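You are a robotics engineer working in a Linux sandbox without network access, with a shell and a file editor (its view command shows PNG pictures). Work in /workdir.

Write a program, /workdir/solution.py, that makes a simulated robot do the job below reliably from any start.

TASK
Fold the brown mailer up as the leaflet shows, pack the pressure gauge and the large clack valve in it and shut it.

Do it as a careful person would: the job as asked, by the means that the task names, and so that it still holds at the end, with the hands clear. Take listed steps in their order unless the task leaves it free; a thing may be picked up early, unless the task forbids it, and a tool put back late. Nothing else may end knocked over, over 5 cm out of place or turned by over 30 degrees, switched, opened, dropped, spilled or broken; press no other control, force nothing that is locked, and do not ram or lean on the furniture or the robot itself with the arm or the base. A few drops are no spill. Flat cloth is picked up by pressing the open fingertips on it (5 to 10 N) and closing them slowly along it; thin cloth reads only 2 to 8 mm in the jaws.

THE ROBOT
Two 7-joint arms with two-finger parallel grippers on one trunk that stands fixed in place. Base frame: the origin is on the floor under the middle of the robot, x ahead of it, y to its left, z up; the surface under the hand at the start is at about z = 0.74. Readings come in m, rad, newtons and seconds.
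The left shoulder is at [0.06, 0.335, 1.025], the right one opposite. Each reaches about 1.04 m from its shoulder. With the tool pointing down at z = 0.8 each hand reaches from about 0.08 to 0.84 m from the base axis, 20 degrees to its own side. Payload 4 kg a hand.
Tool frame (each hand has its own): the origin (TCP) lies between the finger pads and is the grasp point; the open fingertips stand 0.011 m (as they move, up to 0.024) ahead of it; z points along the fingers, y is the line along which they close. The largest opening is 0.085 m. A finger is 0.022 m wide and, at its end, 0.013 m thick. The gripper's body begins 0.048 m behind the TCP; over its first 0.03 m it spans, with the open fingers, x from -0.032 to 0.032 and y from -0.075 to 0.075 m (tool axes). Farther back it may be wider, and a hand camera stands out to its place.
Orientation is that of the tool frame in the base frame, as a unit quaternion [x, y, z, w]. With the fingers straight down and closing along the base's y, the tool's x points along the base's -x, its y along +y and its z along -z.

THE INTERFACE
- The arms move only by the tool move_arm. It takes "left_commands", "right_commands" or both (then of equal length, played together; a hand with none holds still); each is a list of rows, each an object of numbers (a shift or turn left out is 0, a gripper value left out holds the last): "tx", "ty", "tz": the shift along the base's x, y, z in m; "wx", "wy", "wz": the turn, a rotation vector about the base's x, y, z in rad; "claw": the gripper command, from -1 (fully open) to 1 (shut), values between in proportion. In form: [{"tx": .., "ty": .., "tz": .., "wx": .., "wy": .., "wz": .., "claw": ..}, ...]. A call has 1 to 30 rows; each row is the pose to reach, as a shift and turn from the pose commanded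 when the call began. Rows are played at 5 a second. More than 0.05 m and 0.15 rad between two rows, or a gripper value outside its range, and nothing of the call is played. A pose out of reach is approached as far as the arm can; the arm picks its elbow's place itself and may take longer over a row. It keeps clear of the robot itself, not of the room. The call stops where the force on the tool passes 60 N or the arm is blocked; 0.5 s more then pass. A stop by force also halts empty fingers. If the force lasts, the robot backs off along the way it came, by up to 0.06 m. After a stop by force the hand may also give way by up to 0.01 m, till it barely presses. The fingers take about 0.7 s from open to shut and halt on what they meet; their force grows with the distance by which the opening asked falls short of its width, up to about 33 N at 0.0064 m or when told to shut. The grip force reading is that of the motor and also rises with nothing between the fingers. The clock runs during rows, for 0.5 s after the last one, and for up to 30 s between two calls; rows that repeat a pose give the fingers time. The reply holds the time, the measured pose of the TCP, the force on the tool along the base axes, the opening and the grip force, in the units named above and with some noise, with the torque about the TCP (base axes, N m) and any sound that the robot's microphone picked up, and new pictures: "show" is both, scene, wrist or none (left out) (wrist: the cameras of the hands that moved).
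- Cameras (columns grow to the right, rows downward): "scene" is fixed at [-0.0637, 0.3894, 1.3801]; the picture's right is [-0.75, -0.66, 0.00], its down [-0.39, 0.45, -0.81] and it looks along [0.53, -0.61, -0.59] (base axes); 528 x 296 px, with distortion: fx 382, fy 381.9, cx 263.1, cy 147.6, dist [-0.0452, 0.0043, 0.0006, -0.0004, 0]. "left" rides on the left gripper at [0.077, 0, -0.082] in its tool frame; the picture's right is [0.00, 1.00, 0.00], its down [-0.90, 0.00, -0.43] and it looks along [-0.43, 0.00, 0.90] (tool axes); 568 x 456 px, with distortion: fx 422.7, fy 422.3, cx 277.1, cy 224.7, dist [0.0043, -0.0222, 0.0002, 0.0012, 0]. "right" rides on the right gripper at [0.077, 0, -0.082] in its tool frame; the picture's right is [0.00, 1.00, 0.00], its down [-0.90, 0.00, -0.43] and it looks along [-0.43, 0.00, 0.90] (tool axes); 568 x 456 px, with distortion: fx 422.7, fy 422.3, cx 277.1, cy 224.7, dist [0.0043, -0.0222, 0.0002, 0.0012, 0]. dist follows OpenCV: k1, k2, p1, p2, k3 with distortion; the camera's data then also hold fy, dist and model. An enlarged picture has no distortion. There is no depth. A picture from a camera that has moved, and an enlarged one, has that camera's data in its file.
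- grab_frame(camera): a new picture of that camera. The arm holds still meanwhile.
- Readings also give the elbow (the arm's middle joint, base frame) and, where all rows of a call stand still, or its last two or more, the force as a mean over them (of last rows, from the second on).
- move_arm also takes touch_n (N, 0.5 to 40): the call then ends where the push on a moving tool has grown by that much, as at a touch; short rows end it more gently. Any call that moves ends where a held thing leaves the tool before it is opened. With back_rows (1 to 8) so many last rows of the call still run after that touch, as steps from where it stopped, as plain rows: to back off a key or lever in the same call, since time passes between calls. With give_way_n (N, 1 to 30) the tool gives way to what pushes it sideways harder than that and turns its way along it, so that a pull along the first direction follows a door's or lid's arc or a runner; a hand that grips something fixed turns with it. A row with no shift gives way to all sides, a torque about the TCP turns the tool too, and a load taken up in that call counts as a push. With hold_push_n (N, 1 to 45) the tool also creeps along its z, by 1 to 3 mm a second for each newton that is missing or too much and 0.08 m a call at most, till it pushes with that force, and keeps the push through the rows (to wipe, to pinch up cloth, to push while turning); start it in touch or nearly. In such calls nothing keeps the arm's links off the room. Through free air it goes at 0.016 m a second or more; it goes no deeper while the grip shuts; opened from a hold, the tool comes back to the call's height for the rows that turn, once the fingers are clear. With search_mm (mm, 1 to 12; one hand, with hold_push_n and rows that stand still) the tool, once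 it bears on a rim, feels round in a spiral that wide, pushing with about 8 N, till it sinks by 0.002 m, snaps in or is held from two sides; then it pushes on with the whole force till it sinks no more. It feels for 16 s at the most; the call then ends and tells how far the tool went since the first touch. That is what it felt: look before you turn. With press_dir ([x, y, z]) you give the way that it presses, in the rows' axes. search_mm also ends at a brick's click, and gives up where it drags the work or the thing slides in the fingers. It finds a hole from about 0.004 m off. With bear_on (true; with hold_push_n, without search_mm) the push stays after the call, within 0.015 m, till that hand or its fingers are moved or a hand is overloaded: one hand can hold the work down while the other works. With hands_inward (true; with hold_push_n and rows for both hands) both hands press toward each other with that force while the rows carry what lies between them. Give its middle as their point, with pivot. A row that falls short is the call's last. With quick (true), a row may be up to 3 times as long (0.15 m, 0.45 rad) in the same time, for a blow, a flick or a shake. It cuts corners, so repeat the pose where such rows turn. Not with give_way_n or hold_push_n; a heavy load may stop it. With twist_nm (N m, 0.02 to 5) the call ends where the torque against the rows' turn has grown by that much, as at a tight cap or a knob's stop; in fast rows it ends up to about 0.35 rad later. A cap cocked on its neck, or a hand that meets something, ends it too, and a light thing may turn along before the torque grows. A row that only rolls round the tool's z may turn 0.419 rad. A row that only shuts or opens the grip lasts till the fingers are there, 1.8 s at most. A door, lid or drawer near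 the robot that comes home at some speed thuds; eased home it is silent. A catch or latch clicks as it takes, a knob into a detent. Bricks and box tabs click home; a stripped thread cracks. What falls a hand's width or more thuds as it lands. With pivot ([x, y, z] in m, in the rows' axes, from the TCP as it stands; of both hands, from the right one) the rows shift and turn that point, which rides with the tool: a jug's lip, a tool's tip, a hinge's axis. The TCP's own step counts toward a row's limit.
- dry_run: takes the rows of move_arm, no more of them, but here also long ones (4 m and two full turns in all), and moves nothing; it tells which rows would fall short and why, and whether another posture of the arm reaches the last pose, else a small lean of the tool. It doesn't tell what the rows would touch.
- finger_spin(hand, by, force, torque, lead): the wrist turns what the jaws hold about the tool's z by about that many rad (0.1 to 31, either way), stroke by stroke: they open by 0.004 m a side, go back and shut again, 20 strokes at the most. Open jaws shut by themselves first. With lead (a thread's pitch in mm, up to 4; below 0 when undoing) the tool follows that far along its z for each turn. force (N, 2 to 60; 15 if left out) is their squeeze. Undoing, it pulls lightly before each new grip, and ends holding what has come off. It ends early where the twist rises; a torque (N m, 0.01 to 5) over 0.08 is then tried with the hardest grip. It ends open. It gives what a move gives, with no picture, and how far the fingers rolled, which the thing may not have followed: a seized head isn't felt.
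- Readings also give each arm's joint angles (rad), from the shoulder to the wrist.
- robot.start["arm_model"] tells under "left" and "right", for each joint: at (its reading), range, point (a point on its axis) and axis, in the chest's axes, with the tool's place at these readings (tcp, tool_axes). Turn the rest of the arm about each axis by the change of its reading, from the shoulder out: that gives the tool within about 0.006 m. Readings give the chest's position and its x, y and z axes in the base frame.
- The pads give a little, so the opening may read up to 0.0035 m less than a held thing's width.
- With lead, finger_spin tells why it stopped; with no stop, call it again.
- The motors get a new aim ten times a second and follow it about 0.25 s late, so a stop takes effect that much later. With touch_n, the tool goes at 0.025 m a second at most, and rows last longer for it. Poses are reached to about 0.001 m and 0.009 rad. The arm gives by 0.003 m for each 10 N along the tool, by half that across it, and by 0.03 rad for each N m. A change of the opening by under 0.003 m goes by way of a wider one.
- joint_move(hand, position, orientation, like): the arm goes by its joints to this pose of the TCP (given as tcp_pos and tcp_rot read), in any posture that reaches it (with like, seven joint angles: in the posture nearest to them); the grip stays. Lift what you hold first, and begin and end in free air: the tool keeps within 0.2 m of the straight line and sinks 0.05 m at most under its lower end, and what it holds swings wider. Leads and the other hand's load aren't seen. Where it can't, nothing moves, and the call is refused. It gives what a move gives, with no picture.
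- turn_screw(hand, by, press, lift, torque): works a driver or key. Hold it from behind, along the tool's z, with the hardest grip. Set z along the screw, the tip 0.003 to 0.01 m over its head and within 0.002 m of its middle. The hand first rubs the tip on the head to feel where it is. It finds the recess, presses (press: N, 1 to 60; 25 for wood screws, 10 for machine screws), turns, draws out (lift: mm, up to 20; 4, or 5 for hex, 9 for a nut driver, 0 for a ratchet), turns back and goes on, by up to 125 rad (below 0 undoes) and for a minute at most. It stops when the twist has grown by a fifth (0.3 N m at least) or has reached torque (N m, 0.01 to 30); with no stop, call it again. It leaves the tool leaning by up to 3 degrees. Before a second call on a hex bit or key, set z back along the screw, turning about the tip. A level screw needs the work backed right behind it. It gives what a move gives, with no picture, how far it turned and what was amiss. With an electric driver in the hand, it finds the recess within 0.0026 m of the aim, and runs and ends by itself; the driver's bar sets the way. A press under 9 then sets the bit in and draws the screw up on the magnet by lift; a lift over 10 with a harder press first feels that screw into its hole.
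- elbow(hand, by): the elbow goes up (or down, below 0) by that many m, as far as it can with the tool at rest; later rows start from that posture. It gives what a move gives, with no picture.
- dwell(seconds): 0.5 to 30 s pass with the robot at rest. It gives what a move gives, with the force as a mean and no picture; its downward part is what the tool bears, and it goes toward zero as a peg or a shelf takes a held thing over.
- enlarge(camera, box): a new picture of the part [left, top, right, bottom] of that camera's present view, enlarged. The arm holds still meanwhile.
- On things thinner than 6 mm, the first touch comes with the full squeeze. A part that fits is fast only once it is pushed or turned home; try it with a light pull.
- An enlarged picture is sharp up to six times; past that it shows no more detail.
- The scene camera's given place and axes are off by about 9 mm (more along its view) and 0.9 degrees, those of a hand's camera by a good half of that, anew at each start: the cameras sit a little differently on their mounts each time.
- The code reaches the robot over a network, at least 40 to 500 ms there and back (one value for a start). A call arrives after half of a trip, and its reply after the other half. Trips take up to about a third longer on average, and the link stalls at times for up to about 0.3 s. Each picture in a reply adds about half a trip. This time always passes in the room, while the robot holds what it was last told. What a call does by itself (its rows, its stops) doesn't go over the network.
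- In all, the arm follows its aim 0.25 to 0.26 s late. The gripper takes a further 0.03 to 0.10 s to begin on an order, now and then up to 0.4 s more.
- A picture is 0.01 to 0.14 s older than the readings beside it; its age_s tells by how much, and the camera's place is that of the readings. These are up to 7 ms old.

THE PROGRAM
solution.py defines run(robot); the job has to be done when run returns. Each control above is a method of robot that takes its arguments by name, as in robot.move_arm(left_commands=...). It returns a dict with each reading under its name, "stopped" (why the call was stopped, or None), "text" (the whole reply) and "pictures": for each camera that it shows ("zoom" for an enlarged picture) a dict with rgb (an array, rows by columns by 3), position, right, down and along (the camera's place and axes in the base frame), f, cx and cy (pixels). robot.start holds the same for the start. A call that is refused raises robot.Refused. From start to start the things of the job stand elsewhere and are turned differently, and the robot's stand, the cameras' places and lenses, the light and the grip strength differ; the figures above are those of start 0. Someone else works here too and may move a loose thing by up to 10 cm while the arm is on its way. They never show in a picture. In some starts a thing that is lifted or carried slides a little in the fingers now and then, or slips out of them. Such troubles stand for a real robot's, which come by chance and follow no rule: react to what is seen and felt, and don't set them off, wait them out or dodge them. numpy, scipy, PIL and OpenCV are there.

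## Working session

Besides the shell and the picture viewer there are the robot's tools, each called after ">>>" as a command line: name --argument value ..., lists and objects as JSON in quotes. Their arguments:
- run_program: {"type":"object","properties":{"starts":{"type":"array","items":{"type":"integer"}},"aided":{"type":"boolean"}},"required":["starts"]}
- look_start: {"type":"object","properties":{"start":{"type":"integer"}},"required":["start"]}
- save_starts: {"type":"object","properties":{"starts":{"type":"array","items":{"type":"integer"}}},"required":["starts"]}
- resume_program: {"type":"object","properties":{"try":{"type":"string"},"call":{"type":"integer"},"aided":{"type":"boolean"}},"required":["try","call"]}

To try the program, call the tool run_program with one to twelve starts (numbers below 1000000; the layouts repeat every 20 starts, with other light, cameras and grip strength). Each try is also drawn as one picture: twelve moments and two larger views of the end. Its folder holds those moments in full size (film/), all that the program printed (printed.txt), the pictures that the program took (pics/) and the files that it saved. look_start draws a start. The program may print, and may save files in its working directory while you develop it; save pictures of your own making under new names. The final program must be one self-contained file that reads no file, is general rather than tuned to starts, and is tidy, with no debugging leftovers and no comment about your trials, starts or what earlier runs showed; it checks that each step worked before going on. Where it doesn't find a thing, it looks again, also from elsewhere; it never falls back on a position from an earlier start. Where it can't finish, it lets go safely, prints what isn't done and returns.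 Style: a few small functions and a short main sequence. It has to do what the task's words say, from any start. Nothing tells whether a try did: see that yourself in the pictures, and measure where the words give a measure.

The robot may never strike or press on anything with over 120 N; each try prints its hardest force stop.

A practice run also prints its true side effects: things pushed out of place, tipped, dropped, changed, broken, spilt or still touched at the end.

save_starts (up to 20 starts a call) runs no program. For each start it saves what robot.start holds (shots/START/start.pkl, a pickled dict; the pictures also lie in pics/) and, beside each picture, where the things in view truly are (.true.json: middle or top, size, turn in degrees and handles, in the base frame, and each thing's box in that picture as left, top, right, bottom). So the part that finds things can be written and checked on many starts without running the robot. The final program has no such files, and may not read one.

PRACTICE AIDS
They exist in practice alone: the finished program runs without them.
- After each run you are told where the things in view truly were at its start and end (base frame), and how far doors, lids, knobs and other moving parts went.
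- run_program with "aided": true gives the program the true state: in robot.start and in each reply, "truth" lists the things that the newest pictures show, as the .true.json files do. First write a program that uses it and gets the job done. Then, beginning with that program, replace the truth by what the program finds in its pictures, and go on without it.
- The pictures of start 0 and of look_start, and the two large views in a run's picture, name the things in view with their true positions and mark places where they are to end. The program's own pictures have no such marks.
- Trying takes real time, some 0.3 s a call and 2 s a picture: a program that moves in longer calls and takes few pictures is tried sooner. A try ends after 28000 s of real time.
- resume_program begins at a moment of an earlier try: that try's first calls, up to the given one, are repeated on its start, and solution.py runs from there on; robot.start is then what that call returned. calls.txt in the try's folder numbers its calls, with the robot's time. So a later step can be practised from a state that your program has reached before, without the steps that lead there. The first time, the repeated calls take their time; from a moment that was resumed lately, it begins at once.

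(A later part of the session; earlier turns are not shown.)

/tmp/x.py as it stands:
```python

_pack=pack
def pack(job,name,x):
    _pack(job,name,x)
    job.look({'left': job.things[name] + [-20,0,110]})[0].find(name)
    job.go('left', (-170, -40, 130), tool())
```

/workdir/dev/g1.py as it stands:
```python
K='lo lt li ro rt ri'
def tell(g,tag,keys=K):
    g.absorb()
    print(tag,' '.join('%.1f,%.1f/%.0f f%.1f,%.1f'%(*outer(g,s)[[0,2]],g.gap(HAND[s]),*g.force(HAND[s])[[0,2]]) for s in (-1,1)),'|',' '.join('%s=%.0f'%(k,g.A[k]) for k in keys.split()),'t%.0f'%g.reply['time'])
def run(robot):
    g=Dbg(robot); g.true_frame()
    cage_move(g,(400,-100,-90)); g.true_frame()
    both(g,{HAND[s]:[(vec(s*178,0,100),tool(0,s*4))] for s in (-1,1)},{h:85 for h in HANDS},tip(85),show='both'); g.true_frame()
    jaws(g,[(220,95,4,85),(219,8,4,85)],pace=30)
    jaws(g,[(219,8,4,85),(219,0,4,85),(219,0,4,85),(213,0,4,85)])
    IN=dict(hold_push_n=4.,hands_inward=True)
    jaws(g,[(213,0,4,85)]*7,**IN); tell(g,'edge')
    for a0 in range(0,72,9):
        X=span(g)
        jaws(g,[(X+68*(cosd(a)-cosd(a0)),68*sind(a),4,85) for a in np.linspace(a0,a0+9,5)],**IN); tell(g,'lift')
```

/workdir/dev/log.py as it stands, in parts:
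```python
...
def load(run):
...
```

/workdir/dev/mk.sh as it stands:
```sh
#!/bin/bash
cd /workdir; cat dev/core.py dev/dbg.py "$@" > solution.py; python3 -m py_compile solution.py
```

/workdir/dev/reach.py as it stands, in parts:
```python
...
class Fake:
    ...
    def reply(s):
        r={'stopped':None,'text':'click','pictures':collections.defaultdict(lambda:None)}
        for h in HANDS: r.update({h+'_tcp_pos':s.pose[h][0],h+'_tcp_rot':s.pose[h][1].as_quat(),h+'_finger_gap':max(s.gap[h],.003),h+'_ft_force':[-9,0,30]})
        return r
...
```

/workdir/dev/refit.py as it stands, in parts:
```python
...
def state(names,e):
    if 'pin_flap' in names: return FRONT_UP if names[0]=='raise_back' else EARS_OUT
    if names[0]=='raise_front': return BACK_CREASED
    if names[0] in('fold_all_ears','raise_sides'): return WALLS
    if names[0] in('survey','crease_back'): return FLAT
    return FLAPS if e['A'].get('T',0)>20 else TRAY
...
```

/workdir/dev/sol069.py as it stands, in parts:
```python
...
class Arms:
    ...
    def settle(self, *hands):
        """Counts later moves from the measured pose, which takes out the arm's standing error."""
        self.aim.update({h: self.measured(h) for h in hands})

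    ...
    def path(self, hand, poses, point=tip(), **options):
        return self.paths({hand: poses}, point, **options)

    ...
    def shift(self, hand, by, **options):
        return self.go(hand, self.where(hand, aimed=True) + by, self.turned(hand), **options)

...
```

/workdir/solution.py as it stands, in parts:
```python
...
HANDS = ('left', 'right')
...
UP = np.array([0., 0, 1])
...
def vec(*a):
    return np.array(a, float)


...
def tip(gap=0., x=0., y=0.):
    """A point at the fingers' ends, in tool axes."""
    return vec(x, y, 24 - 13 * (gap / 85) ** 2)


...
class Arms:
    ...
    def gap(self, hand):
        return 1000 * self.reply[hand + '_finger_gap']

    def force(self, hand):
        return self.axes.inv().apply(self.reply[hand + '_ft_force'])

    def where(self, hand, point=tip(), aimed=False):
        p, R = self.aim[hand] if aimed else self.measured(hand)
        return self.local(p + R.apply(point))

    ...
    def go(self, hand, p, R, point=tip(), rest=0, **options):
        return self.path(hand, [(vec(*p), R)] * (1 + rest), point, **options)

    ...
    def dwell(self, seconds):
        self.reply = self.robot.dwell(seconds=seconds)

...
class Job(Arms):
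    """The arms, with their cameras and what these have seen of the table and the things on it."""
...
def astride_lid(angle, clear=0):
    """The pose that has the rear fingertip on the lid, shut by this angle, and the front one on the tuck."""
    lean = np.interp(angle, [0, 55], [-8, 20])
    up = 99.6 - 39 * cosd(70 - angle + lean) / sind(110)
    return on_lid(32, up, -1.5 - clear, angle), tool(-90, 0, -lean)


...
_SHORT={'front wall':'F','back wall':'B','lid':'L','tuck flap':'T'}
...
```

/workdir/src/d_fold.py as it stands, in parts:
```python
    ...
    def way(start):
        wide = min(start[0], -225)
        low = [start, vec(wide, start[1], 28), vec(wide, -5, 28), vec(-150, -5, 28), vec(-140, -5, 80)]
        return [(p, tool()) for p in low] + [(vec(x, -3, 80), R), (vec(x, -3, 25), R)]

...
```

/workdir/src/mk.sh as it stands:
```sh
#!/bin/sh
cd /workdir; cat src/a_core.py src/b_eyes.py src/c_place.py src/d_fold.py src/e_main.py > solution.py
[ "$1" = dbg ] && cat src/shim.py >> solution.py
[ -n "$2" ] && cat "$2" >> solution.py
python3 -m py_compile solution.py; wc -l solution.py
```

View /workdir/runs/070_start72/film.png

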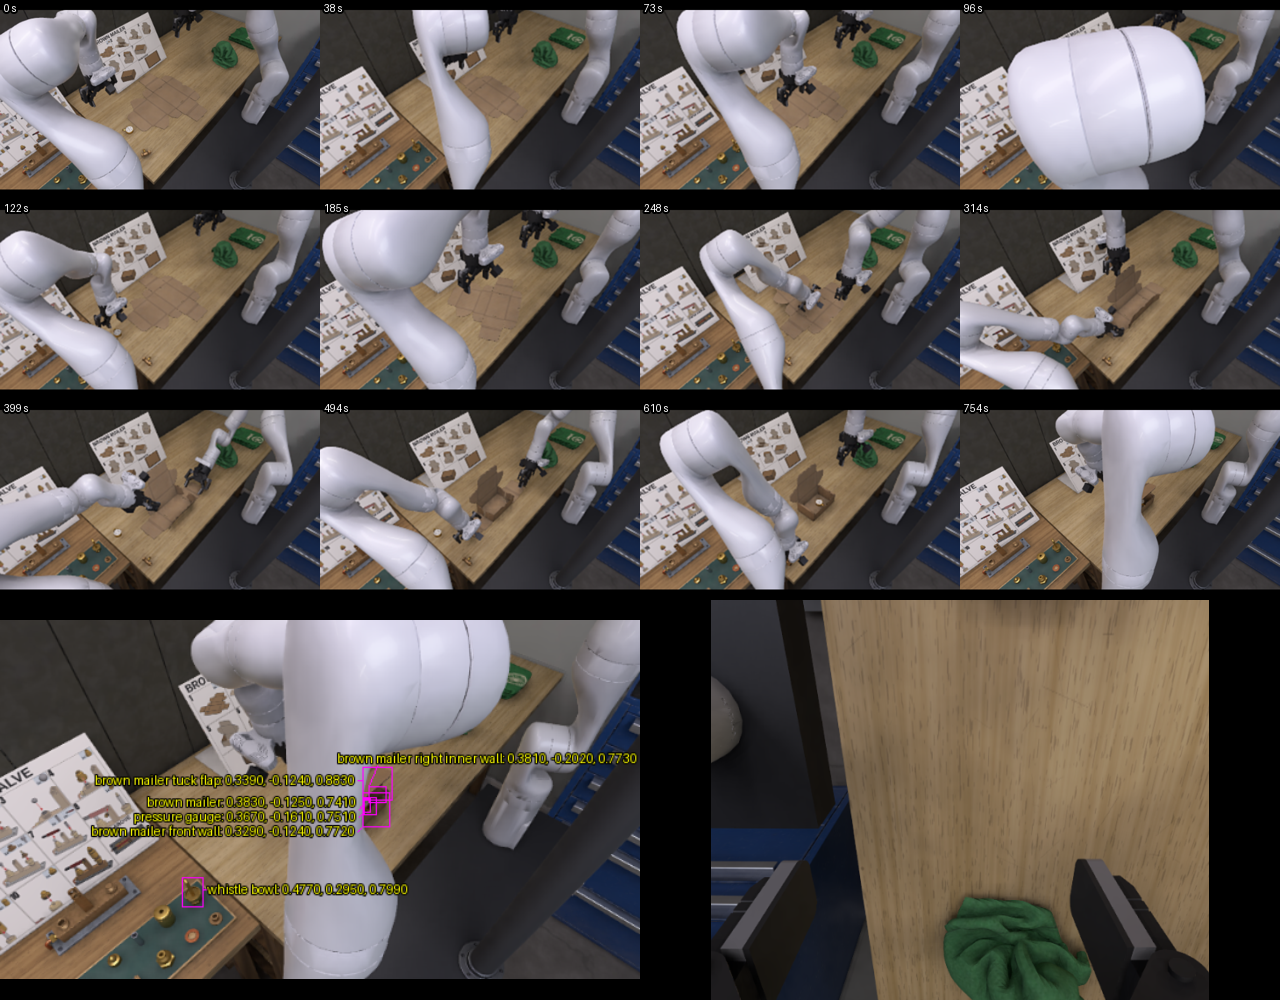

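```bash
cd /workdir; cat my/g1.py; sed -i 's/069_/0[67][089]_/' my/g1.py; python3 my/g1.py
```

```text
import sys; sys.path.insert(0,'/workdir/dev')
from log import *
for r in sorted(glob.glob('/workdir/runs/069_*')):
    if not glob.glob(r+"/log.pkl"): continue
    L=load(r.split('/')[-1]); es=[e for e in L if e['tag'].startswith('shut_lid') and 'right' in e['want']]
    if not es: continue
    o=r[-11:]
    e=es[0]; A=e['A']; d=rel(e['box'],e['true']) if e['true'] is not None else [0,0,0]
    o+=' B%.1f L%.1f T%.0f lw%.0f rw%.0f F%.0f box%.1f,%.1f,%.1f |'%(A['B'],A['L'],A['T'],A['lw'],A['rw'],A['F'],*d)
    for e in es[1:4]:
        p,f,g,d=pose(e,'right'); o+=' g%.1f f%.0f,%.0f,%.0f L%.0f T%.0f|'%(g,*f,e['A']['L'],e['A']['T'])
    print(o)
068_start40 B85.9 L0.6 T56 lw86 rw87 F86 box0.4,0.2,-0.0 | g43.1 f-2,1,2 L19 T112| g43.5 f1,-3,4 L62 T109| g42.3 f-0,1,-0 L68 T102|
068_start41 B85.6 L0.5 T56 lw86 rw89 F85 box0.8,0.3,-0.1 | g43.6 f1,0,3 L19 T113| g43.6 f-0,-3,4 L62 T109| g42.4 f-0,-0,1 L71 T100|
068_start42 B85.9 L0.2 T56 lw91 rw88 F86 box0.0,0.2,0.4 | g40.1 f-0,1,3 L20 T114| g43.1 f1,-3,5 L62 T110| g41.9 f-0,0,2 L77 T99|
068_start43 B85.9 L0.4 T54 lw89 rw89 F87 box1.1,0.4,-0.3 | g43.8 f0,-0,3 L19 T112| g43.9 f0,-3,5 L62 T109| g42.4 f1,1,0 L69 T102|
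068_start44 B84.3 L-0.6 T54 lw90 rw89 F84 box-0.3,0.4,-0.0 | g71.8 f3,-8,22 L30 T54| g43.4 f-0,-2,3 L81 T-10| g42.9 f1,-0,2 L89 T-30|
068_start45 B86.3 L0.2 T55 lw89 rw89 F86 box0.6,-0.2,0.3 | g43.2 f-1,2,2 L19 T113| g43.4 f-1,-3,4 L62 T110| g41.9 f0,0,-0 L70 T102|
068_start46 B86.1 L0.6 T55 lw90 rw91 F86 box-0.2,0.4,-0.2 | g42.9 f0,1,4 L19 T113| g42.9 f1,-4,5 L62 T109| g42.2 f0,2,3 L76 T99|
068_start47 B86.2 L0.1 T54 lw90 rw89 F87 box0.2,-0.5,-0.3 | g43.3 f-1,2,4 L19 T112| g43.3 f-0,-3,4 L63 T111| g42.3 f-0,1,1 L69 T102|
068_start48 B86.0 L-0.1 T55 lw88 rw90 F86 box0.0,0.4,0.0 | g42.8 f-1,-0,2 L20 T112| g43.2 f1,-3,6 L63 T110| g41.9 f-1,0,1 L68 T102|
068_start49 B84.5 L0.4 T55 lw90 rw90 F84 box0.0,0.5,0.0 | g43.6 f2,1,4 L20 T111| g43.6 f1,-3,5 L62 T110| g41.9 f0,0,1 L72 T99|
068_start50 B86.2 L-0.1 T55 lw84 rw89 F86 box0.0,1.0,0.1 | g43.6 f1,0,4 L19 T111| g42.4 f1,-1,3 L46 T110| g42.8 f-1,-3,5 L61 T112|
068_start58 B86.0 L0.5 T54 lw89 rw89 F86 box0.8,1.0,-0.0 | g43.2 f0,1,3 L19 T112| g40.6 f-1,-3,5 L64 T111| g42.5 f-0,1,0 L73 T100|
069_start44 B85.9 L-1.0 T54 lw92 rw88 F86 box-0.1,0.6,0.0 | g41.8 f-0,-1,-1 L-1 T54| g43.2 f1,0,2 L18 T113| g43.3 f1,-3,4 L62 T110|
069_start51 B86.1 L-0.6 T54 lw92 rw88 F86 box0.8,-0.0,0.4 | g41.8 f-0,-1,-0 L-1 T54| g43.3 f1,1,4 L19 T112| g43.3 f-1,-3,6 L61 T111|
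069_start52 B86.2 L-0.0 T56 lw92 rw89 F86 box0.4,-0.1,0.4 | g42.6 f0,0,0 L-0 T56| g42.8 f1,-0,3 L19 T113| g43.5 f-0,-4,6 L62 T108|
069_start53 B86.3 L0.4 T55 lw92 rw88 F86 box-0.1,0.3,0.3 | g42.1 f0,0,1 L0 T55| g42.6 f-1,2,3 L19 T112| g42.6 f0,-2,4 L63 T108|
069_start54 B86.5 L0.7 T54 lw90 rw89 F86 box-0.1,-0.2,-0.1 | g42.3 f-1,1,1 L1 T54| g40.3 f1,0,4 L20 T114| g41.0 f1,-4,5 L63 T112|
069_start55 B85.8 L0.2 T54 lw90 rw89 F85 box0.3,-1.1,-0.3 | g42.4 f-0,1,-1 L0 T54| g43.3 f0,1,3 L18 T114| g43.3 f0,-2,6 L61 T112|
069_start56 B86.1 L0.5 T56 lw88 rw90 F86 box1.0,0.6,-0.5 | g42.1 f-0,-1,0 L0 T56| g43.2 f1,0,4 L19 T112| g43.6 f-1,-3,5 L63 T108|
069_start57 B85.7 L0.4 T56 lw84 rw88 F85 box0.0,1.1,-0.4 | g42.3 f0,-1,1 L0 T56| g43.6 f0,-0,5 L20 T110| g43.8 f-1,-4,5 L62 T106|
069_start59 B85.8 L0.2 T54 lw90 rw90 F85 box-0.3,-0.3,0.1 | g42.6 f-1,-0,1 L0 T54| g43.0 f-1,-1,4 L19 T112| g43.5 f-0,-4,5 L61 T111|
069_start60 B85.9 L-0.8 T56 lw92 rw88 F86 box0.0,-0.2,0.1 | g42.3 f-0,1,0 L-1 T56| g39.2 f-0,2,1 L21 T116| g42.9 f0,-2,5 L61 T110|
069_start61 B86.3 L0.3 T54 lw91 rw88 F86 box0.6,-0.6,0.4 | g42.6 f-1,-0,1 L0 T54| g43.4 f-0,0,3 L19 T112| g43.9 f-0,-3,5 L62 T109|
069_start62 B84.0 L0.6 T55 lw87 rw89 F84 box0.4,0.5,0.3 | g42.4 f-0,-0,0 L1 T55| g43.5 f0,1,2 L20 T110| g43.6 f-1,-4,5 L62 T109|
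070_start63 B86.0 L-0.2 T54 lw88 rw90 F86 box0.4,-0.4,-0.1 | g42.3 f0,-0,-1 L-0 T54| g41.3 f0,1,3 L19 T115| g44.1 f-1,1,1 L52 T110|
070_start64 B86.1 L-1.0 T54 lw92 rw91 F86 box0.2,-0.3,-0.1 | g42.1 f1,-0,-0 L-1 T54| g43.4 f2,1,3 L19 T113| g43.4 f1,-3,5 L62 T109|
070_start65 B86.2 L-0.7 T56 lw92 rw89 F86 box-0.5,-0.1,-0.2 | g42.5 f-1,0,-0 L-1 T56| g41.6 f-0,0,2 L20 T113| g42.7 f-1,-4,4 L62 T109|
070_start66 B86.0 L-0.7 T56 lw90 rw90 F86 box0.4,-0.0,0.2 | g42.0 f-0,-0,1 L-1 T56| g43.4 f-1,0,3 L19 T113| g43.3 f1,-3,4 L62 T110|
070_start67 B86.3 L-0.2 T55 lw90 rw92 F86 box0.4,-0.2,0.1 | g42.3 f-0,-1,-1 L-0 T55| g40.5 f0,1,2 L20 T115| g43.0 f-2,1,1 L57 T111|
070_start68 B86.1 L-0.3 T55 lw88 rw89 F86 box0.1,0.6,0.3 | g42.5 f-0,-0,0 L-0 T54| g40.8 f0,1,4 L20 T113| g40.8 f-1,-3,5 L63 T110|
070_start69 B86.1 L-1.1 T55 lw92 rw90 F86 box1.0,0.1,0.0 | g41.9 f-1,1,0 L-1 T55| g42.5 f1,-0,3 L19 T113| g43.3 f-0,-3,5 L62 T109|
070_start70 B86.0 L-0.4 T55 lw91 rw89 F86 box0.1,-0.3,0.4 | g42.2 f-1,-0,-0 L-0 T55| g43.3 f1,1,3 L18 T113| g43.4 f-0,-4,4 L61 T111|
070_start71 B86.2 L0.3 T54 lw88 rw91 F86 box0.3,-0.3,-0.5 | g42.4 f-0,-0,0 L0 T54| g43.3 f-1,0,4 L19 T112| g43.5 f2,-2,4 L62 T110|
070_start72 B85.6 L-1.0 T56 lw91 rw89 F85 box1.3,1.2,0.2 | g42.4 f0,0,1 L-1 T56| g55.2 f1,7,1 L10 T107| g60.3 f5,-2,22 L41 T104|
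070_start73 B86.2 L-1.0 T56 lw92 rw90 F86 box0.4,-0.0,0.1 | g42.2 f0,0,-0 L-1 T56| g40.5 f1,1,3 L20 T115| g40.5 f-0,-2,5 L62 T114|
070_start74 B86.2 L-0.0 T53 lw90 rw89 F87 box-0.1,0.9,-0.4 | g41.5 f-1,0,0 L-0 T53| g43.1 f0,0,4 L20 T112| g43.7 f0,-2,5 L62 T109|
```

```bash
cd /workdir; ls -t dev | head -30; grep -l -i resume dev/* 2>/dev/null; sed -n 280,292p runs/070_start72/calls.txt | cut -c1-200; df -h . | tail -1; du -sh runs
```

```text
sol069.py
refit.py
fits.py
x_inbox.py
log.py
jumps.py
leaf.py
joints.py
summ.py
reach.py
sol064.py
x1.py
x_base.py
over.py
eyes.py
v1.py
sol059.py
steps.py
lid.py
g3.py
lid_old.py
geo.py
h2.py
g2.py
dbg.py
h1.py
g4.py
g1.py
f11.py
f10.py
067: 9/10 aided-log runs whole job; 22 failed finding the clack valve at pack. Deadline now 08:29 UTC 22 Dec
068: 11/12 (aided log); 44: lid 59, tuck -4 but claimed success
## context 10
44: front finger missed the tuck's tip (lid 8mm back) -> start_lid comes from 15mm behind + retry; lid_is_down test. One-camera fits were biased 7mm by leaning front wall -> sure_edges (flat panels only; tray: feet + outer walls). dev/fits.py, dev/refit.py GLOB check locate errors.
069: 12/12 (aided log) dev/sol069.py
280 690.0 s move_arm
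281 691.7 s move_arm
282 692.5 s move_arm
283 700.0 s move_arm
284 704.4 s move_arm
285 705.7 s move_arm
286 707.5 s move_arm
287 710.1 s move_arm
288 712.1 s move_arm
289 718.1 s move_arm
290 722.9 s move_arm
291 724.7 s move_arm
292 726.5 s move_arm
/dev/vda        252G  3.7G   78G   5% /
2.2G	runs
```

```bash
cd /workdir; python3 dev/log.py 070_start72 283-297 "B L T lw rw F lt rt li ri"; echo; python3 dev/log.py 070_start73 'shut_lid' "B L T lw rw F"; python3 - <<'E'
import sys; sys.path.insert(0,'/workdir/dev')
from log import *
L=load('070_start72')
for e in L[286:292]:
    print(e['n'],e['right_gripper_force'],e['right_wrist_torque'],e['right_ft_force'],e['left_ft_force'],{k:round(v,1) for k,v in e['fresh'].items()})
print(L[288]['text'])
E
```

```text
283 t700 shut_lid:1042/hold:204 L -128,-10,181.9 g30.1 f0,0,0 | lw=91 T=56 lt=88 rw=89 L=-1 li=92 rt=89
284 t704 hold:204 L -88,-13,71.7 g30.1 f-1,1,0 e-2,2,0 | lt=88 li=92 lw=91 F=85 L=-1 B=86 T=56 rw=89 rt=89
285 t706 hold:205 L -87,-15,62.3 g30.1 f0,0,0 e-1,0,8 | lt=88 li=92 lw=91 F=85 L=-1 B=86 T=56 rw=89 rt=89 STOP touch
286 t708 hold:207 L -85,-14,61.9 g30.8 f-2,-3,17 | lt=88 li=92 lw=91 F=85 L=-1 B=86 T=56 rw=89 rt=89 box1,1,0.2
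287 t710 shut_lid:1043 R 160,2,250.1 g85.3 f0,1,0 | lt=88 li=92 lw=91 F=85 L=-1 B=86 T=56 rw=89 rt=89 box1,1,0.2
288 t712 start_lid:1034 R 31,66,211.7 g42.4 f0,0,1 | lt=88 li=92 T=56 lw=91 F=85 L=-1 rw=89 B=86 rt=89 box1,1,0.0
289 t718 start_lid:1035 R 33,9,132.4 g55.2 f1,7,1 e1,4,2 | lt=88 T=107 lw=91 li=92 L=10 rw=89 rt=89 F=85 ri=90 box2,-1,-1.1
290 t723 shut_lid:1045 R 32,-20,97.2 g60.3 f5,-2,22 e0,2,12 | lt=88 T=104 lw=91 L=41 li=92 rw=89 rt=89 F=85 box3,-1,-1.7
291 t725 shut_lid:1047 R 31,-31,91.7 g77.1 f2,-4,19 e0,1,10 | lt=88 T=73 lw=91 li=92 L=59 rw=89 rt=89 F=85 box2,-1,-1.1
292 t726 shut_lid:1049 R 31,-49,87.3 g87.4 f3,1,19 e-1,3,10 | lt=88 lw=91 T=46 li=92 L=62 rw=89 F=85 rt=89 box2,-1,-1.1
293 t728 shut_lid:1051 R 31,-50,83.4 g86.0 f-1,-1,7 e-1,9,22 | lt=88 T=47 lw=91 li=92 L=64 rw=89 F=85 rt=89 box3,-1,-1.7 STOP touch
294 t735 dwell:200 L -86,-13,61.5 g31.3 f-3,-1,18 R 31,-50,83.5 g86.0 f0,-2,6 | lt=88 T=46 lw=91 li=92 L=64 rw=89 F=85 rt=89 box3,-1,-1.7
295 t738 shut_lid:1054 R 31,-62,71.7 g85.8 f-2,-2,4 | lt=88 T=3 lw=91 li=92 F=85 L=82 rw=89 rt=89 box2,0,-1.0
296 t741 shut_lid:1055 R 200,-61,247.9 g85.2 f1,0,-1 e0,0,-2 | lt=88 lw=91 li=92 L=42 F=85 T=27 B=91 rw=89 rt=89 box3,0,-1.2

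276 t696 shut_lid:1042/hold:204 L -128,-13,180.0 g30.2 f0,0,1 | lw=92 T=56 rw=90 L=-1
277 t701 hold:204 L -85,-15,72.3 g30.2 f0,0,0 | lw=92 F=86 L=-1 B=86 T=56 rw=90
278 t702 hold:205 L -85,-15,64.0 g30.2 f0,0,1 e2,0,10 | lw=92 F=86 L=-1 B=86 T=56 rw=90 STOP touch
279 t704 hold:207 L -84,-15,63.4 g31.2 f-4,-2,18 | lw=92 F=86 L=-1 B=86 T=56 rw=90
280 t706 shut_lid:1043 R 161,2,249.7 g84.9 f-1,1,0 | lw=92 F=86 L=-1 B=86 T=56 rw=90
281 t708 start_lid:1034 R 33,66,211.9 g42.2 f0,0,0 | lw=92 T=56 F=86 L=-1 B=86 rw=90
282 t715 start_lid:1035 R 31,6,128.9 g40.5 f1,1,3 | T=115 lw=92 L=20 rw=89 F=86
283 t720 shut_lid:1045 R 32,-22,83.7 g40.5 f0,-2,5 e0,-1,2 | lw=92 T=114 L=62 rw=89 F=86
284 t721 shut_lid:1047 R 32,-26,82.0 g43.4 f-1,0,1 e0,2,7 | lw=92 T=102 L=66 rw=89 F=86 STOP row 5 (right hand): the held thing left the tool; the commanded 
285 t722 shut_lid:1047 R 32,-27,82.0 g42.9 f0,1,2 e0,2,7 | lw=92 T=102 L=66 rw=89 F=86 STOP row 3 (right hand): the held thing left the tool; the commanded 
286 t724 shut_lid:1047 R 32,-33,74.0 g42.9 f0,0,3 | lw=92 T=98 L=78 rw=89 F=86
287 t726 shut_lid:1049 R 33,-54,76.0 g84.8 f0,0,1 | lw=92 T=98 F=86 L=77 rw=89
288 t728 shut_lid:1051 R 32,-61,60.7 g85.1 f-1,3,3 | F=86 T=88 lw=92 L=91 rw=89
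289 t734 dwell:200 L -83,-14,63.2 g31.0 f-3,-1,18 R 32,-62,60.8 g85.1 f-1,1,1 | F=86 T=88 lw=92 L=91 rw=89
290 t736 shut_lid:1054 R 33,-62,70.9 g84.8 f-1,0,0 e1,-2,-1 | lw=92 F=86 T=88 L=91 rw=89
291 t740 shut_lid:1055 R 200,-62,250.1 g84.8 f1,0,-1 | lw=92 L=91 T=88 F=86 B=91 rw=89
292 t741 release:212 L -85,-14,96.7 g30.7 f1,1,0 e-2,0,-11 | lw=92 L=91 T=88 F=86 B=91 rw=89
293 t742 release:214 L -116,-13,137.2 g30.7 f0,0,0 | lw=92 L=91 T=88 F=86 B=91 rw=89
294 t746 shut_lid:1057 L -150,0,170.9 g85.3 f0,0,0 | lw=92 L=91 B=91 T=88 F=86
295 t747 shut_lid:1058 L -150,0,170.9 g85.3 f1,0,0 | lw=92 L=91 B=91 T=88 F=86
287 0.1 [0.01, 0.0, -0.02] [1.0, 0.0, -0.3] [-3.0, 2.5, 16.4] {'lt': 87.6, 'lo': 90.4, 'lfe': 90.0, 'li': 91.7, 'lw': 91.0, 'lbe': 90.0, 'F': 85.3, 'L': -1.0, 'B': 85.6, 'T': 56.3, 'rw': 89.0, 'rt': 89.2}
288 0.1 [0.0, 0.04, -0.02] [0.0, -0.3, 0.8] [-3.3, 1.9, 17.5] {'lt': 87.6, 'lo': 90.4, 'lfe': 90.0, 'li': 91.7, 'T': 56.3, 'lw': 91.0, 'lbe': 90.0, 'F': 85.3, 'L': -1.0, 'rw': 89.0, 'B': 85.6, 'rt': 89.2}
289 22.8 [0.04, -0.56, -0.44] [6.5, -1.4, 1.4] [-1.5, 1.4, 18.3] {'lt': 87.6, 'T': 107.0, 'lw': 91.0, 'lo': 90.4, 'lfe': 90.0, 'li': 91.7, 'L': 9.9, 'rw': 89.0, 'lbe': 90.0, 'rt': 88.9, 'F': 85.3, 'ri': 90.4}
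290 23.1 [0.11, -1.32, -0.02] [-2.2, -4.7, 21.7] [-1.8, 1.0, 17.1] {'lt': 87.6, 'T': 104.4, 'lw': 91.0, 'lo': 90.4, 'L': 41.3, 'lfe': 90.0, 'li': 91.7, 'rw': 89.0, 'lbe': 90.0, 'rt': 88.9, 'F': 85.3, 'rfe': 89.4}
291 23.3 [0.21, -1.34, -0.36] [-4.0, -2.2, 18.6] [-1.1, 0.8, 17.4] {'lt': 87.6, 'T': 72.6, 'lw': 91.0, 'lo': 90.4, 'lfe': 90.0, 'li': 91.7, 'L': 58.9, 'rw': 89.0, 'lbe': 90.0, 'rt': 88.8, 'F': 85.3, 'rfe': 89.4}
292 1.0 [0.14, -1.8, -0.3] [1.1, -2.9, 18.6] [-2.3, 3.0, 18.6] {'lt': 87.6, 'lw': 91.0, 'T': 45.5, 'lo': 90.4, 'lfe': 90.0, 'li': 91.7, 'L': 62.2, 'rw': 89.0, 'lbe': 90.0, 'F': 85.3, 'rt': 88.6, 'rfe': 89.4}
time: 718.1
left_tcp_pos: [0.3698, -0.026, 0.8208]
left_tcp_rot: [0.684, 0.679, -0.189, 0.189]
left_ft_force: [-1.5, 1.4, 18.3]
left_still pressing with: 18
left_wrist_torque: [-0.23, 0.21, -0.08]
left_finger_gap: 0.0307
left_gripper_force: 1.1
left_joint angles: [0.927, 0.639, 0.506, 2.131, -1.475, 0.75, -0.81]
left_elbow: [0.2182, 0.131, 1.3611]
right_tcp_pos: [0.3899, -0.1557, 0.8908]
right_tcp_rot: [0.715, 0.698, 0.034, 0.033]
right_ft_force: [6.5, -1.4, 1.4]
right_wrist_torque: [0.04, -0.56, -0.44]
right_finger_gap: 0.0552
right_gripper_force: 22.8
right_joint angles: [-0.072, 0.429, -0.784, 2.042, 0.518, 0.777, 0.522]
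right_elbow: [0.2273, -0.3498, 1.4119]
right joints allow a turn about the tool's z of: [5.411, -3.316]
chest position: [-0.0002, -0.0001, 1.0247]
chest axes: [[1.0, 0.0, 0.0001], [0.0, 1.0, 0.0], [-0.0001, 0.0, 1.0]]
```

```bash
cd /workdir
cp solution.py dev/sol070.py
cat > dev/res.py <<'E'
"""res.py RUN CALL : prints python that rebuilds the Job at that call (for resume experiments)"""
import sys; sys.path.insert(0,'/workdir/dev')
from log import *
e=load(sys.argv[1])[int(sys.argv[2])]
print('''
def restore(robot):
    job=Job(robot); job.box=vec(*%r)
    for h,(m,w) in %r.items(): job.cameras[h].mount,job.cameras[h].wood=vec(*m),vec(*w)
    job.things={k:vec(*v) for k,v in %r.items()}
    job.grip={h:job.gap(h) if job.gap(h)>12 else 0 for h in HANDS}
    return job
def show(job,tag,keys='B L T lw rw',hand='right'):
    A={_SHORT.get(x['name'][13:]):x.get('now') for x in job.reply.get('truth') or []}
    g=job.gap(hand); p=job.where(hand,tip(g,y=-g/2))
    print(tag,'front %%.1f,%%.1f g%%.1f gf%%.0f f%%.0f,%%.0f,%%.0f'%%(p[1],p[2],g,job.reply[hand+'_gripper_force'],*job.force(hand)),' '.join('%%s=%%.1f'%%(k,A[k]) for k in keys.split() if k in A),job.reply['stopped'] and 'STOP' or '')
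'''%(e['box'].tolist(),{h:(m.tolist(),w.tolist()) for h,(m,w) in e['cams'].items()},{k:v.tolist() for k,v in e['things'].items()}))
E
python3 dev/res.py 070_start72 287 > my/state.py
cat my/state.py > my/x.py; cat >> my/x.py <<'E'
def _run(robot):
    job=restore(robot); job.pressing['left']=-UP; show(job,'start')
    P,(p,R)=tip(42,y=21),astride_lid(-3,9)
    job.path('right',[(p+[0,15,z],R) for z in (75,65)],P,gap=42)
    for k in np.linspace(0,1,14)[1:]:
        job.go('right',p+(1-k)*vec(0,15,65),R,P); show(job,'fine %.2f'%k)
    for dy in (0,-2,-4,-6,-8,3,6,9):
        job.path('right',[(p+[0,10,30],R),(p+[0,15,75],R)],P,pace=15,may_stop=True); job.dwell(3); show(job,'  rest')
        job.path('right',[(p+[0,15+dy,z],R) for z in (75,65)],P,gap=42)
        job.path('right',[(p+[0,dy,0],R)]*3,P,pace=8,may_stop=True); show(job,'dy %d'%dy)
E
src/mk.sh dbg my/x.py
```

```text
1163 solution.py
```

>>> resume_program --try "070_start72" --call 287 --aided true

```text
start 72: the program ran to its end; ended at 787 s after 46 calls; force stops 1, the hardest at 60 N; side effects: wv bowl tipped; wv bowl was pushed out of place; picture: runs/071_start72/film.png
truly, at the start (base frame, m): brown mailer middle [0.452, -0.174, 0.741], turned -1.0 degrees; pressure gauge middle [0.456, 0.136, 0.748], turned 130.0 degrees; brown mailer inside top [0.452, -0.17, 0.743], turned -1.0 degrees; large clack valve middle [0.314, 0.161, 0.749], turned -113.0 degrees; whistle bowl middle [0.477, 0.295, 0.799], turned -90.0 degrees; brown mailer tuck flap middle [0.458, 0.065, 0.741], turned to -0.0 degrees (shut 90.0, open 0.0); whistle disc middle [0.409, 0.293, 0.758], turned -90.0 degrees; whistle bell middle [0.483, 0.365, 0.773], turned -90.0 degrees; brown mailer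 right front ear middle [0.553, -0.257, 0.741], turned to -0.0 degrees (shut 90.0, open 0.0); copper washer middle [0.413, 0.35, 0.759], turned -90.0 degrees; brown mailer front wall middle [0.45, -0.256, 0.741], turned to 0.0 degrees (shut 90.0, open 0.0); brown mailer right lid wing middle [0.55, -0.014, 0.741], turned to 0.0 degrees (shut 90.0, open 0.0); brown mailer lid middle [0.456, -0.012, 0.741], turned to -0.0 degrees (shut 90.0, open 0.0); brown mailer right outer wall middle [0.566, -0.177, 0.741], turned to -0.0 degrees (shut 90.0, open 0.0); spacer sleeve middle [0.483, 0.43, 0.771], turned -90.0 degrees; brown mailer right wall top middle [0.6, -0.177, 0.741], turned to -0.0 degrees (shut 90.0, open 0.0)
truly, at the end (base frame, m): brown mailer middle [0.373, -0.131, 0.742], turned -74.0 degrees; pressure gauge middle [0.487, 0.179, 0.748], turned 82.0 degrees; brown mailer inside top [0.377, -0.13, 0.743], turned -74.0 degrees; large clack valve middle [0.279, 0.18, 0.749], turned -179.0 degrees; brown mailer left wall top middle [0.332, 0.011, 0.742], turned to -0.2 degrees (shut 90.0, open 0.0); brown mailer left inner wall middle [0.323, 0.042, 0.742], turned to 0.2 degrees (shut 90.0, open 0.0); brown mailer left outer wall middle [0.341, -0.022, 0.742], turned to 0.0 degrees (shut 90.0, open 0.0); brown mailer left back ear middle [0.422, -0.011, 0.742], turned to 1.1 degrees (shut 90.0, open 0.0); brown mailer back wall middle [0.452, -0.109, 0.742], turned to -0.0 degrees (shut 90.0, open 0.0); brown mailer right back ear middle [0.478, -0.208, 0.742], turned to 0.2 degrees (shut 90.0, open 0.0); brown mailer left front ear middle [0.267, -0.055, 0.742], turned to 0.3 degrees (shut 90.0, open 0.0); brown mailer right outer wall middle [0.404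, -0.241, 0.742], turned to -0.0 degrees (shut 90.0, open 0.0); brown mailer lid middle [0.529, -0.087, 0.742], turned to 0.0 degrees (shut 90.0, open 0.0); brown mailer right lid wing middle [0.555, -0.177, 0.742], turned to 0.2 degrees (shut 90.0, open 0.0); brown mailer right wall top middle [0.413, -0.274, 0.742], turned to 0.1 degrees (shut 90.0, open 0.0); brown mailer front wall middle [0.294, -0.154, 0.742], turned to 0.2 degrees (shut 90.0, open 0.0)
truly, parts that move: brown mailer tuck flap turns from 90 (shut) to 0 (open) degrees: -0 at the start, -0 to -0 on the way, 0 at the end; brown mailer right front ear turns from 90 (shut) to 0 (open) degrees: -0 at the start, -0 to 0.2 on the way, 0.1 at the end; brown mailer front wall turns from 90 (shut) to 0 (open) degrees: 0 at the start, -0.1 to 0.2 on the way, 0.2 at the end; brown mailer right lid wing turns from 90 (shut) to 0 (open) degrees: 0 at the start, 0 to 0.2 on the way, 0.2 at the end; brown mailer lid turns from 90 (shut) to 0 (open) degrees: -0 at the start, -0 to 0.2 on the way, 0 at the end; brown mailer right outer wall turns from 90 (shut) to 0 (open) degrees: -0 at the start, -0 to 0.3 on the way, -0 at the end; brown mailer right wall top turns from 90 (shut) to 0 (open) degrees: -0 at the start, -0 to 0.3 on the way, 0.1 at the end; brown mailer right inner wall turns from 90 (shut) to 0 (open) degrees: -0 at the start, -0 to -0 on the way, -0 at the end
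start front 65.5,282.5 g84.9 gf0 f-1,0,0 B=-0.0 L=0.0 T=0.0 lw=0.4 
fine 0.08 front 43.8,209.8 g41.7 gf0 f-0,-0,0 B=-0.0 L=0.0 lw=0.4 rw=0.2 
fine 0.15 front 42.8,205.2 g41.7 gf0 f0,1,-0 B=-0.0 L=0.0 lw=0.4 rw=0.2 
fine 0.23 front 41.2,199.8 g41.7 gf0 f0,-1,0 B=-0.0 L=0.0 lw=0.4 rw=0.2 
fine 0.31 front 39.8,194.9 g41.7 gf0 f-1,1,0 B=-0.0 L=0.0 lw=0.4 rw=0.2 
fine 0.38 front 38.3,189.9 g41.7 gf0 f-0,-1,0 B=-0.0 L=0.0 lw=0.4 rw=0.2 
fine 0.46 front 37.2,185.0 g41.7 gf0 f-1,-0,-0 B=-0.0 L=0.0 lw=0.4 rw=0.2 
fine 0.54 front 36.4,179.7 g41.7 gf0 f1,0,-0 B=-0.0 L=0.0 lw=0.4 rw=0.2 
fine 0.62 front 35.5,175.2 g41.7 gf0 f0,1,-0 B=-0.0 L=0.0 lw=0.4 rw=0.2 
fine 0.69 front 33.8,170.3 g41.7 gf0 f1,1,0 B=-0.0 L=0.0 lw=0.4 rw=0.2 
fine 0.77 front 32.6,165.2 g41.7 gf0 f0,1,-0 B=-0.0 L=0.0 lw=0.4 rw=0.2 
fine 0.85 front 31.5,159.6 g41.7 gf0 f0,0,-0 B=-0.0 L=0.0 lw=0.4 rw=0.2 
fine 0.92 front 30.7,154.6 g41.7 gf0 f-0,-0,0 B=-0.0 L=0.0 lw=0.4 rw=0.2 
fine 1.00 front 29.5,149.3 g41.7 gf0 f1,0,-0 B=-0.0 L=0.0 lw=0.4 rw=0.2 
  rest front 43.6,224.8 g41.7 gf0 f-1,0,-1 B=-0.0 L=0.0 lw=0.4 
dy 0 front 28.4,150.4 g41.7 gf0 f-0,0,-0 B=-0.0 L=0.0 lw=0.4 rw=0.2 
  rest front 44.4,224.7 g41.7 gf0 f-1,0,0 B=-0.0 L=0.0 lw=0.4 
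dy -2 front 26.5,149.7 g41.7 gf0 f-0,0,-1 B=-0.0 L=0.0 lw=0.4 rw=0.2 
  rest front 44.4,225.2 g41.7 gf0 f-0,-0,-1 B=-0.0 L=0.0 lw=0.4 
dy -4 front 24.5,149.7 g41.7 gf0 f0,0,-1 B=-0.0 L=0.0 lw=0.4 rw=0.2 
  rest front 44.1,224.7 g41.7 gf0 f1,-0,0 B=-0.0 L=0.0 lw=0.4 
dy -6 front 23.1,150.4 g41.7 gf0 f-0,0,-1 B=-0.0 L=0.0 lw=0.4 rw=0.2 
  rest front 43.1,225.1 g41.7 gf0 f-0,1,-1 B=-0.0 L=0.0 lw=0.4 
dy -8 front 21.2,149.9 g41.7 gf0 f-0,-0,1 B=-0.0 L=0.0 lw=0.4 rw=0.2 
  rest front 44.2,223.9 g41.7 gf0 f-0,-0,1 B=-0.0 L=0.0 lw=0.4 
dy 3 front 32.3,149.9 g41.7 gf0 f-1,0,0 B=-0.0 L=0.0 lw=0.4 rw=0.2 
  rest front 43.9,225.1 g41.7 gf0 f1,-1,0 B=-0.0 L=0.0 lw=0.4 
dy 6 front 35.2,150.0 g41.7 gf0 f-0,-0,-0 B=-0.0 L=0.0 lw=0.4 rw=0.2 
  rest front 43.1,225.2 g41.7 gf0 f1,1,0 B=-0.0 L=0.0 lw=0.4 
dy 9 front 37.9,150.0 g41.7 gf0 f0,-0,1 B=-0.0 L=0.0 lw=0.4 rw=0.2
```

```bash
cd /workdir
cat > my/x.py <<'E'
_F=open('probe.txt','w')
def show(job,tag,keys='B L T',hand='right'):
    A={_SHORT.get(x['name'][13:]):x.get('now') for x in job.reply.get('truth') or []}
    g=job.gap(hand); p=job.where(hand,tip(g,y=-g/2))
    print(tag,'front %.1f,%.1f g%.1f gf%.0f f%.0f,%.0f,%.0f'%(p[1],p[2],g,job.reply[hand+'_gripper_force'],*job.force(hand)),' '.join('%s=%.1f'%(k,A[k]) for k in keys.split() if k in A),job.reply['stopped'] and 'STOP' or '',file=_F,flush=True)
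def start_lid(job,behind):
    P,(p,R)=tip(42,y=21),astride_lid(-3,9)
    OLD=[(0,15,65),(0,0,0)]; NEW=[(0,25,65),(0,22,40),(0,13,13),(0,0,0)]
    def trial(name,way,dy,fine=False,top=12):
        job.path('right',[(p+[0,way[0][1]+dy,z],R) for z in (75,65)],P,gap=42); job.dwell(2); show(job,'  rest')
        if fine:
            for a,b in zip(way,way[1:]):
                for q in np.linspace(a,b,int(norm(vec(*a)-b)/5)+2)[1:]:
                    job.go('right',p+q+[0,dy,0],R,P,may_stop=True); show(job,'    fine')
            poses=[]
        else: poses=[(p+q+[0,dy,0],R) for q in way[1:]]+[(p+[0,dy,0],R)]*2
        job.path('right',poses+[(astride_lid(a)[0]+[0,dy*(1-a/12) if a<12 else 0,0],astride_lid(a)[1]) for a in np.arange(0,top+1,2)],P,pace=8,may_stop=True); show(job,'%s dy %d'%(name,dy))
        if top>20: return
        if job.gap('right')>47: job.shift('right',0,gap=70,rest=2,may_stop=True)
        job.path('right',[(p+[0,5,20],R),(p+[0,15,80],R)],P,pace=12,may_stop=True); job.settle('right')
    trial('NEW',NEW,0,True)
    for dy in (-9,-5,5,9): trial('NEW',NEW,dy)
    for dy in (0,-3,3): trial('OLD',OLD,dy)
    trial('OLD',OLD,-5,True)
    trial('OLD',OLD,-8)
    trial('NEW',NEW,0,top=24)
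    return True
E
src/mk.sh dbg my/x.py
```

```text
1168 solution.py
```

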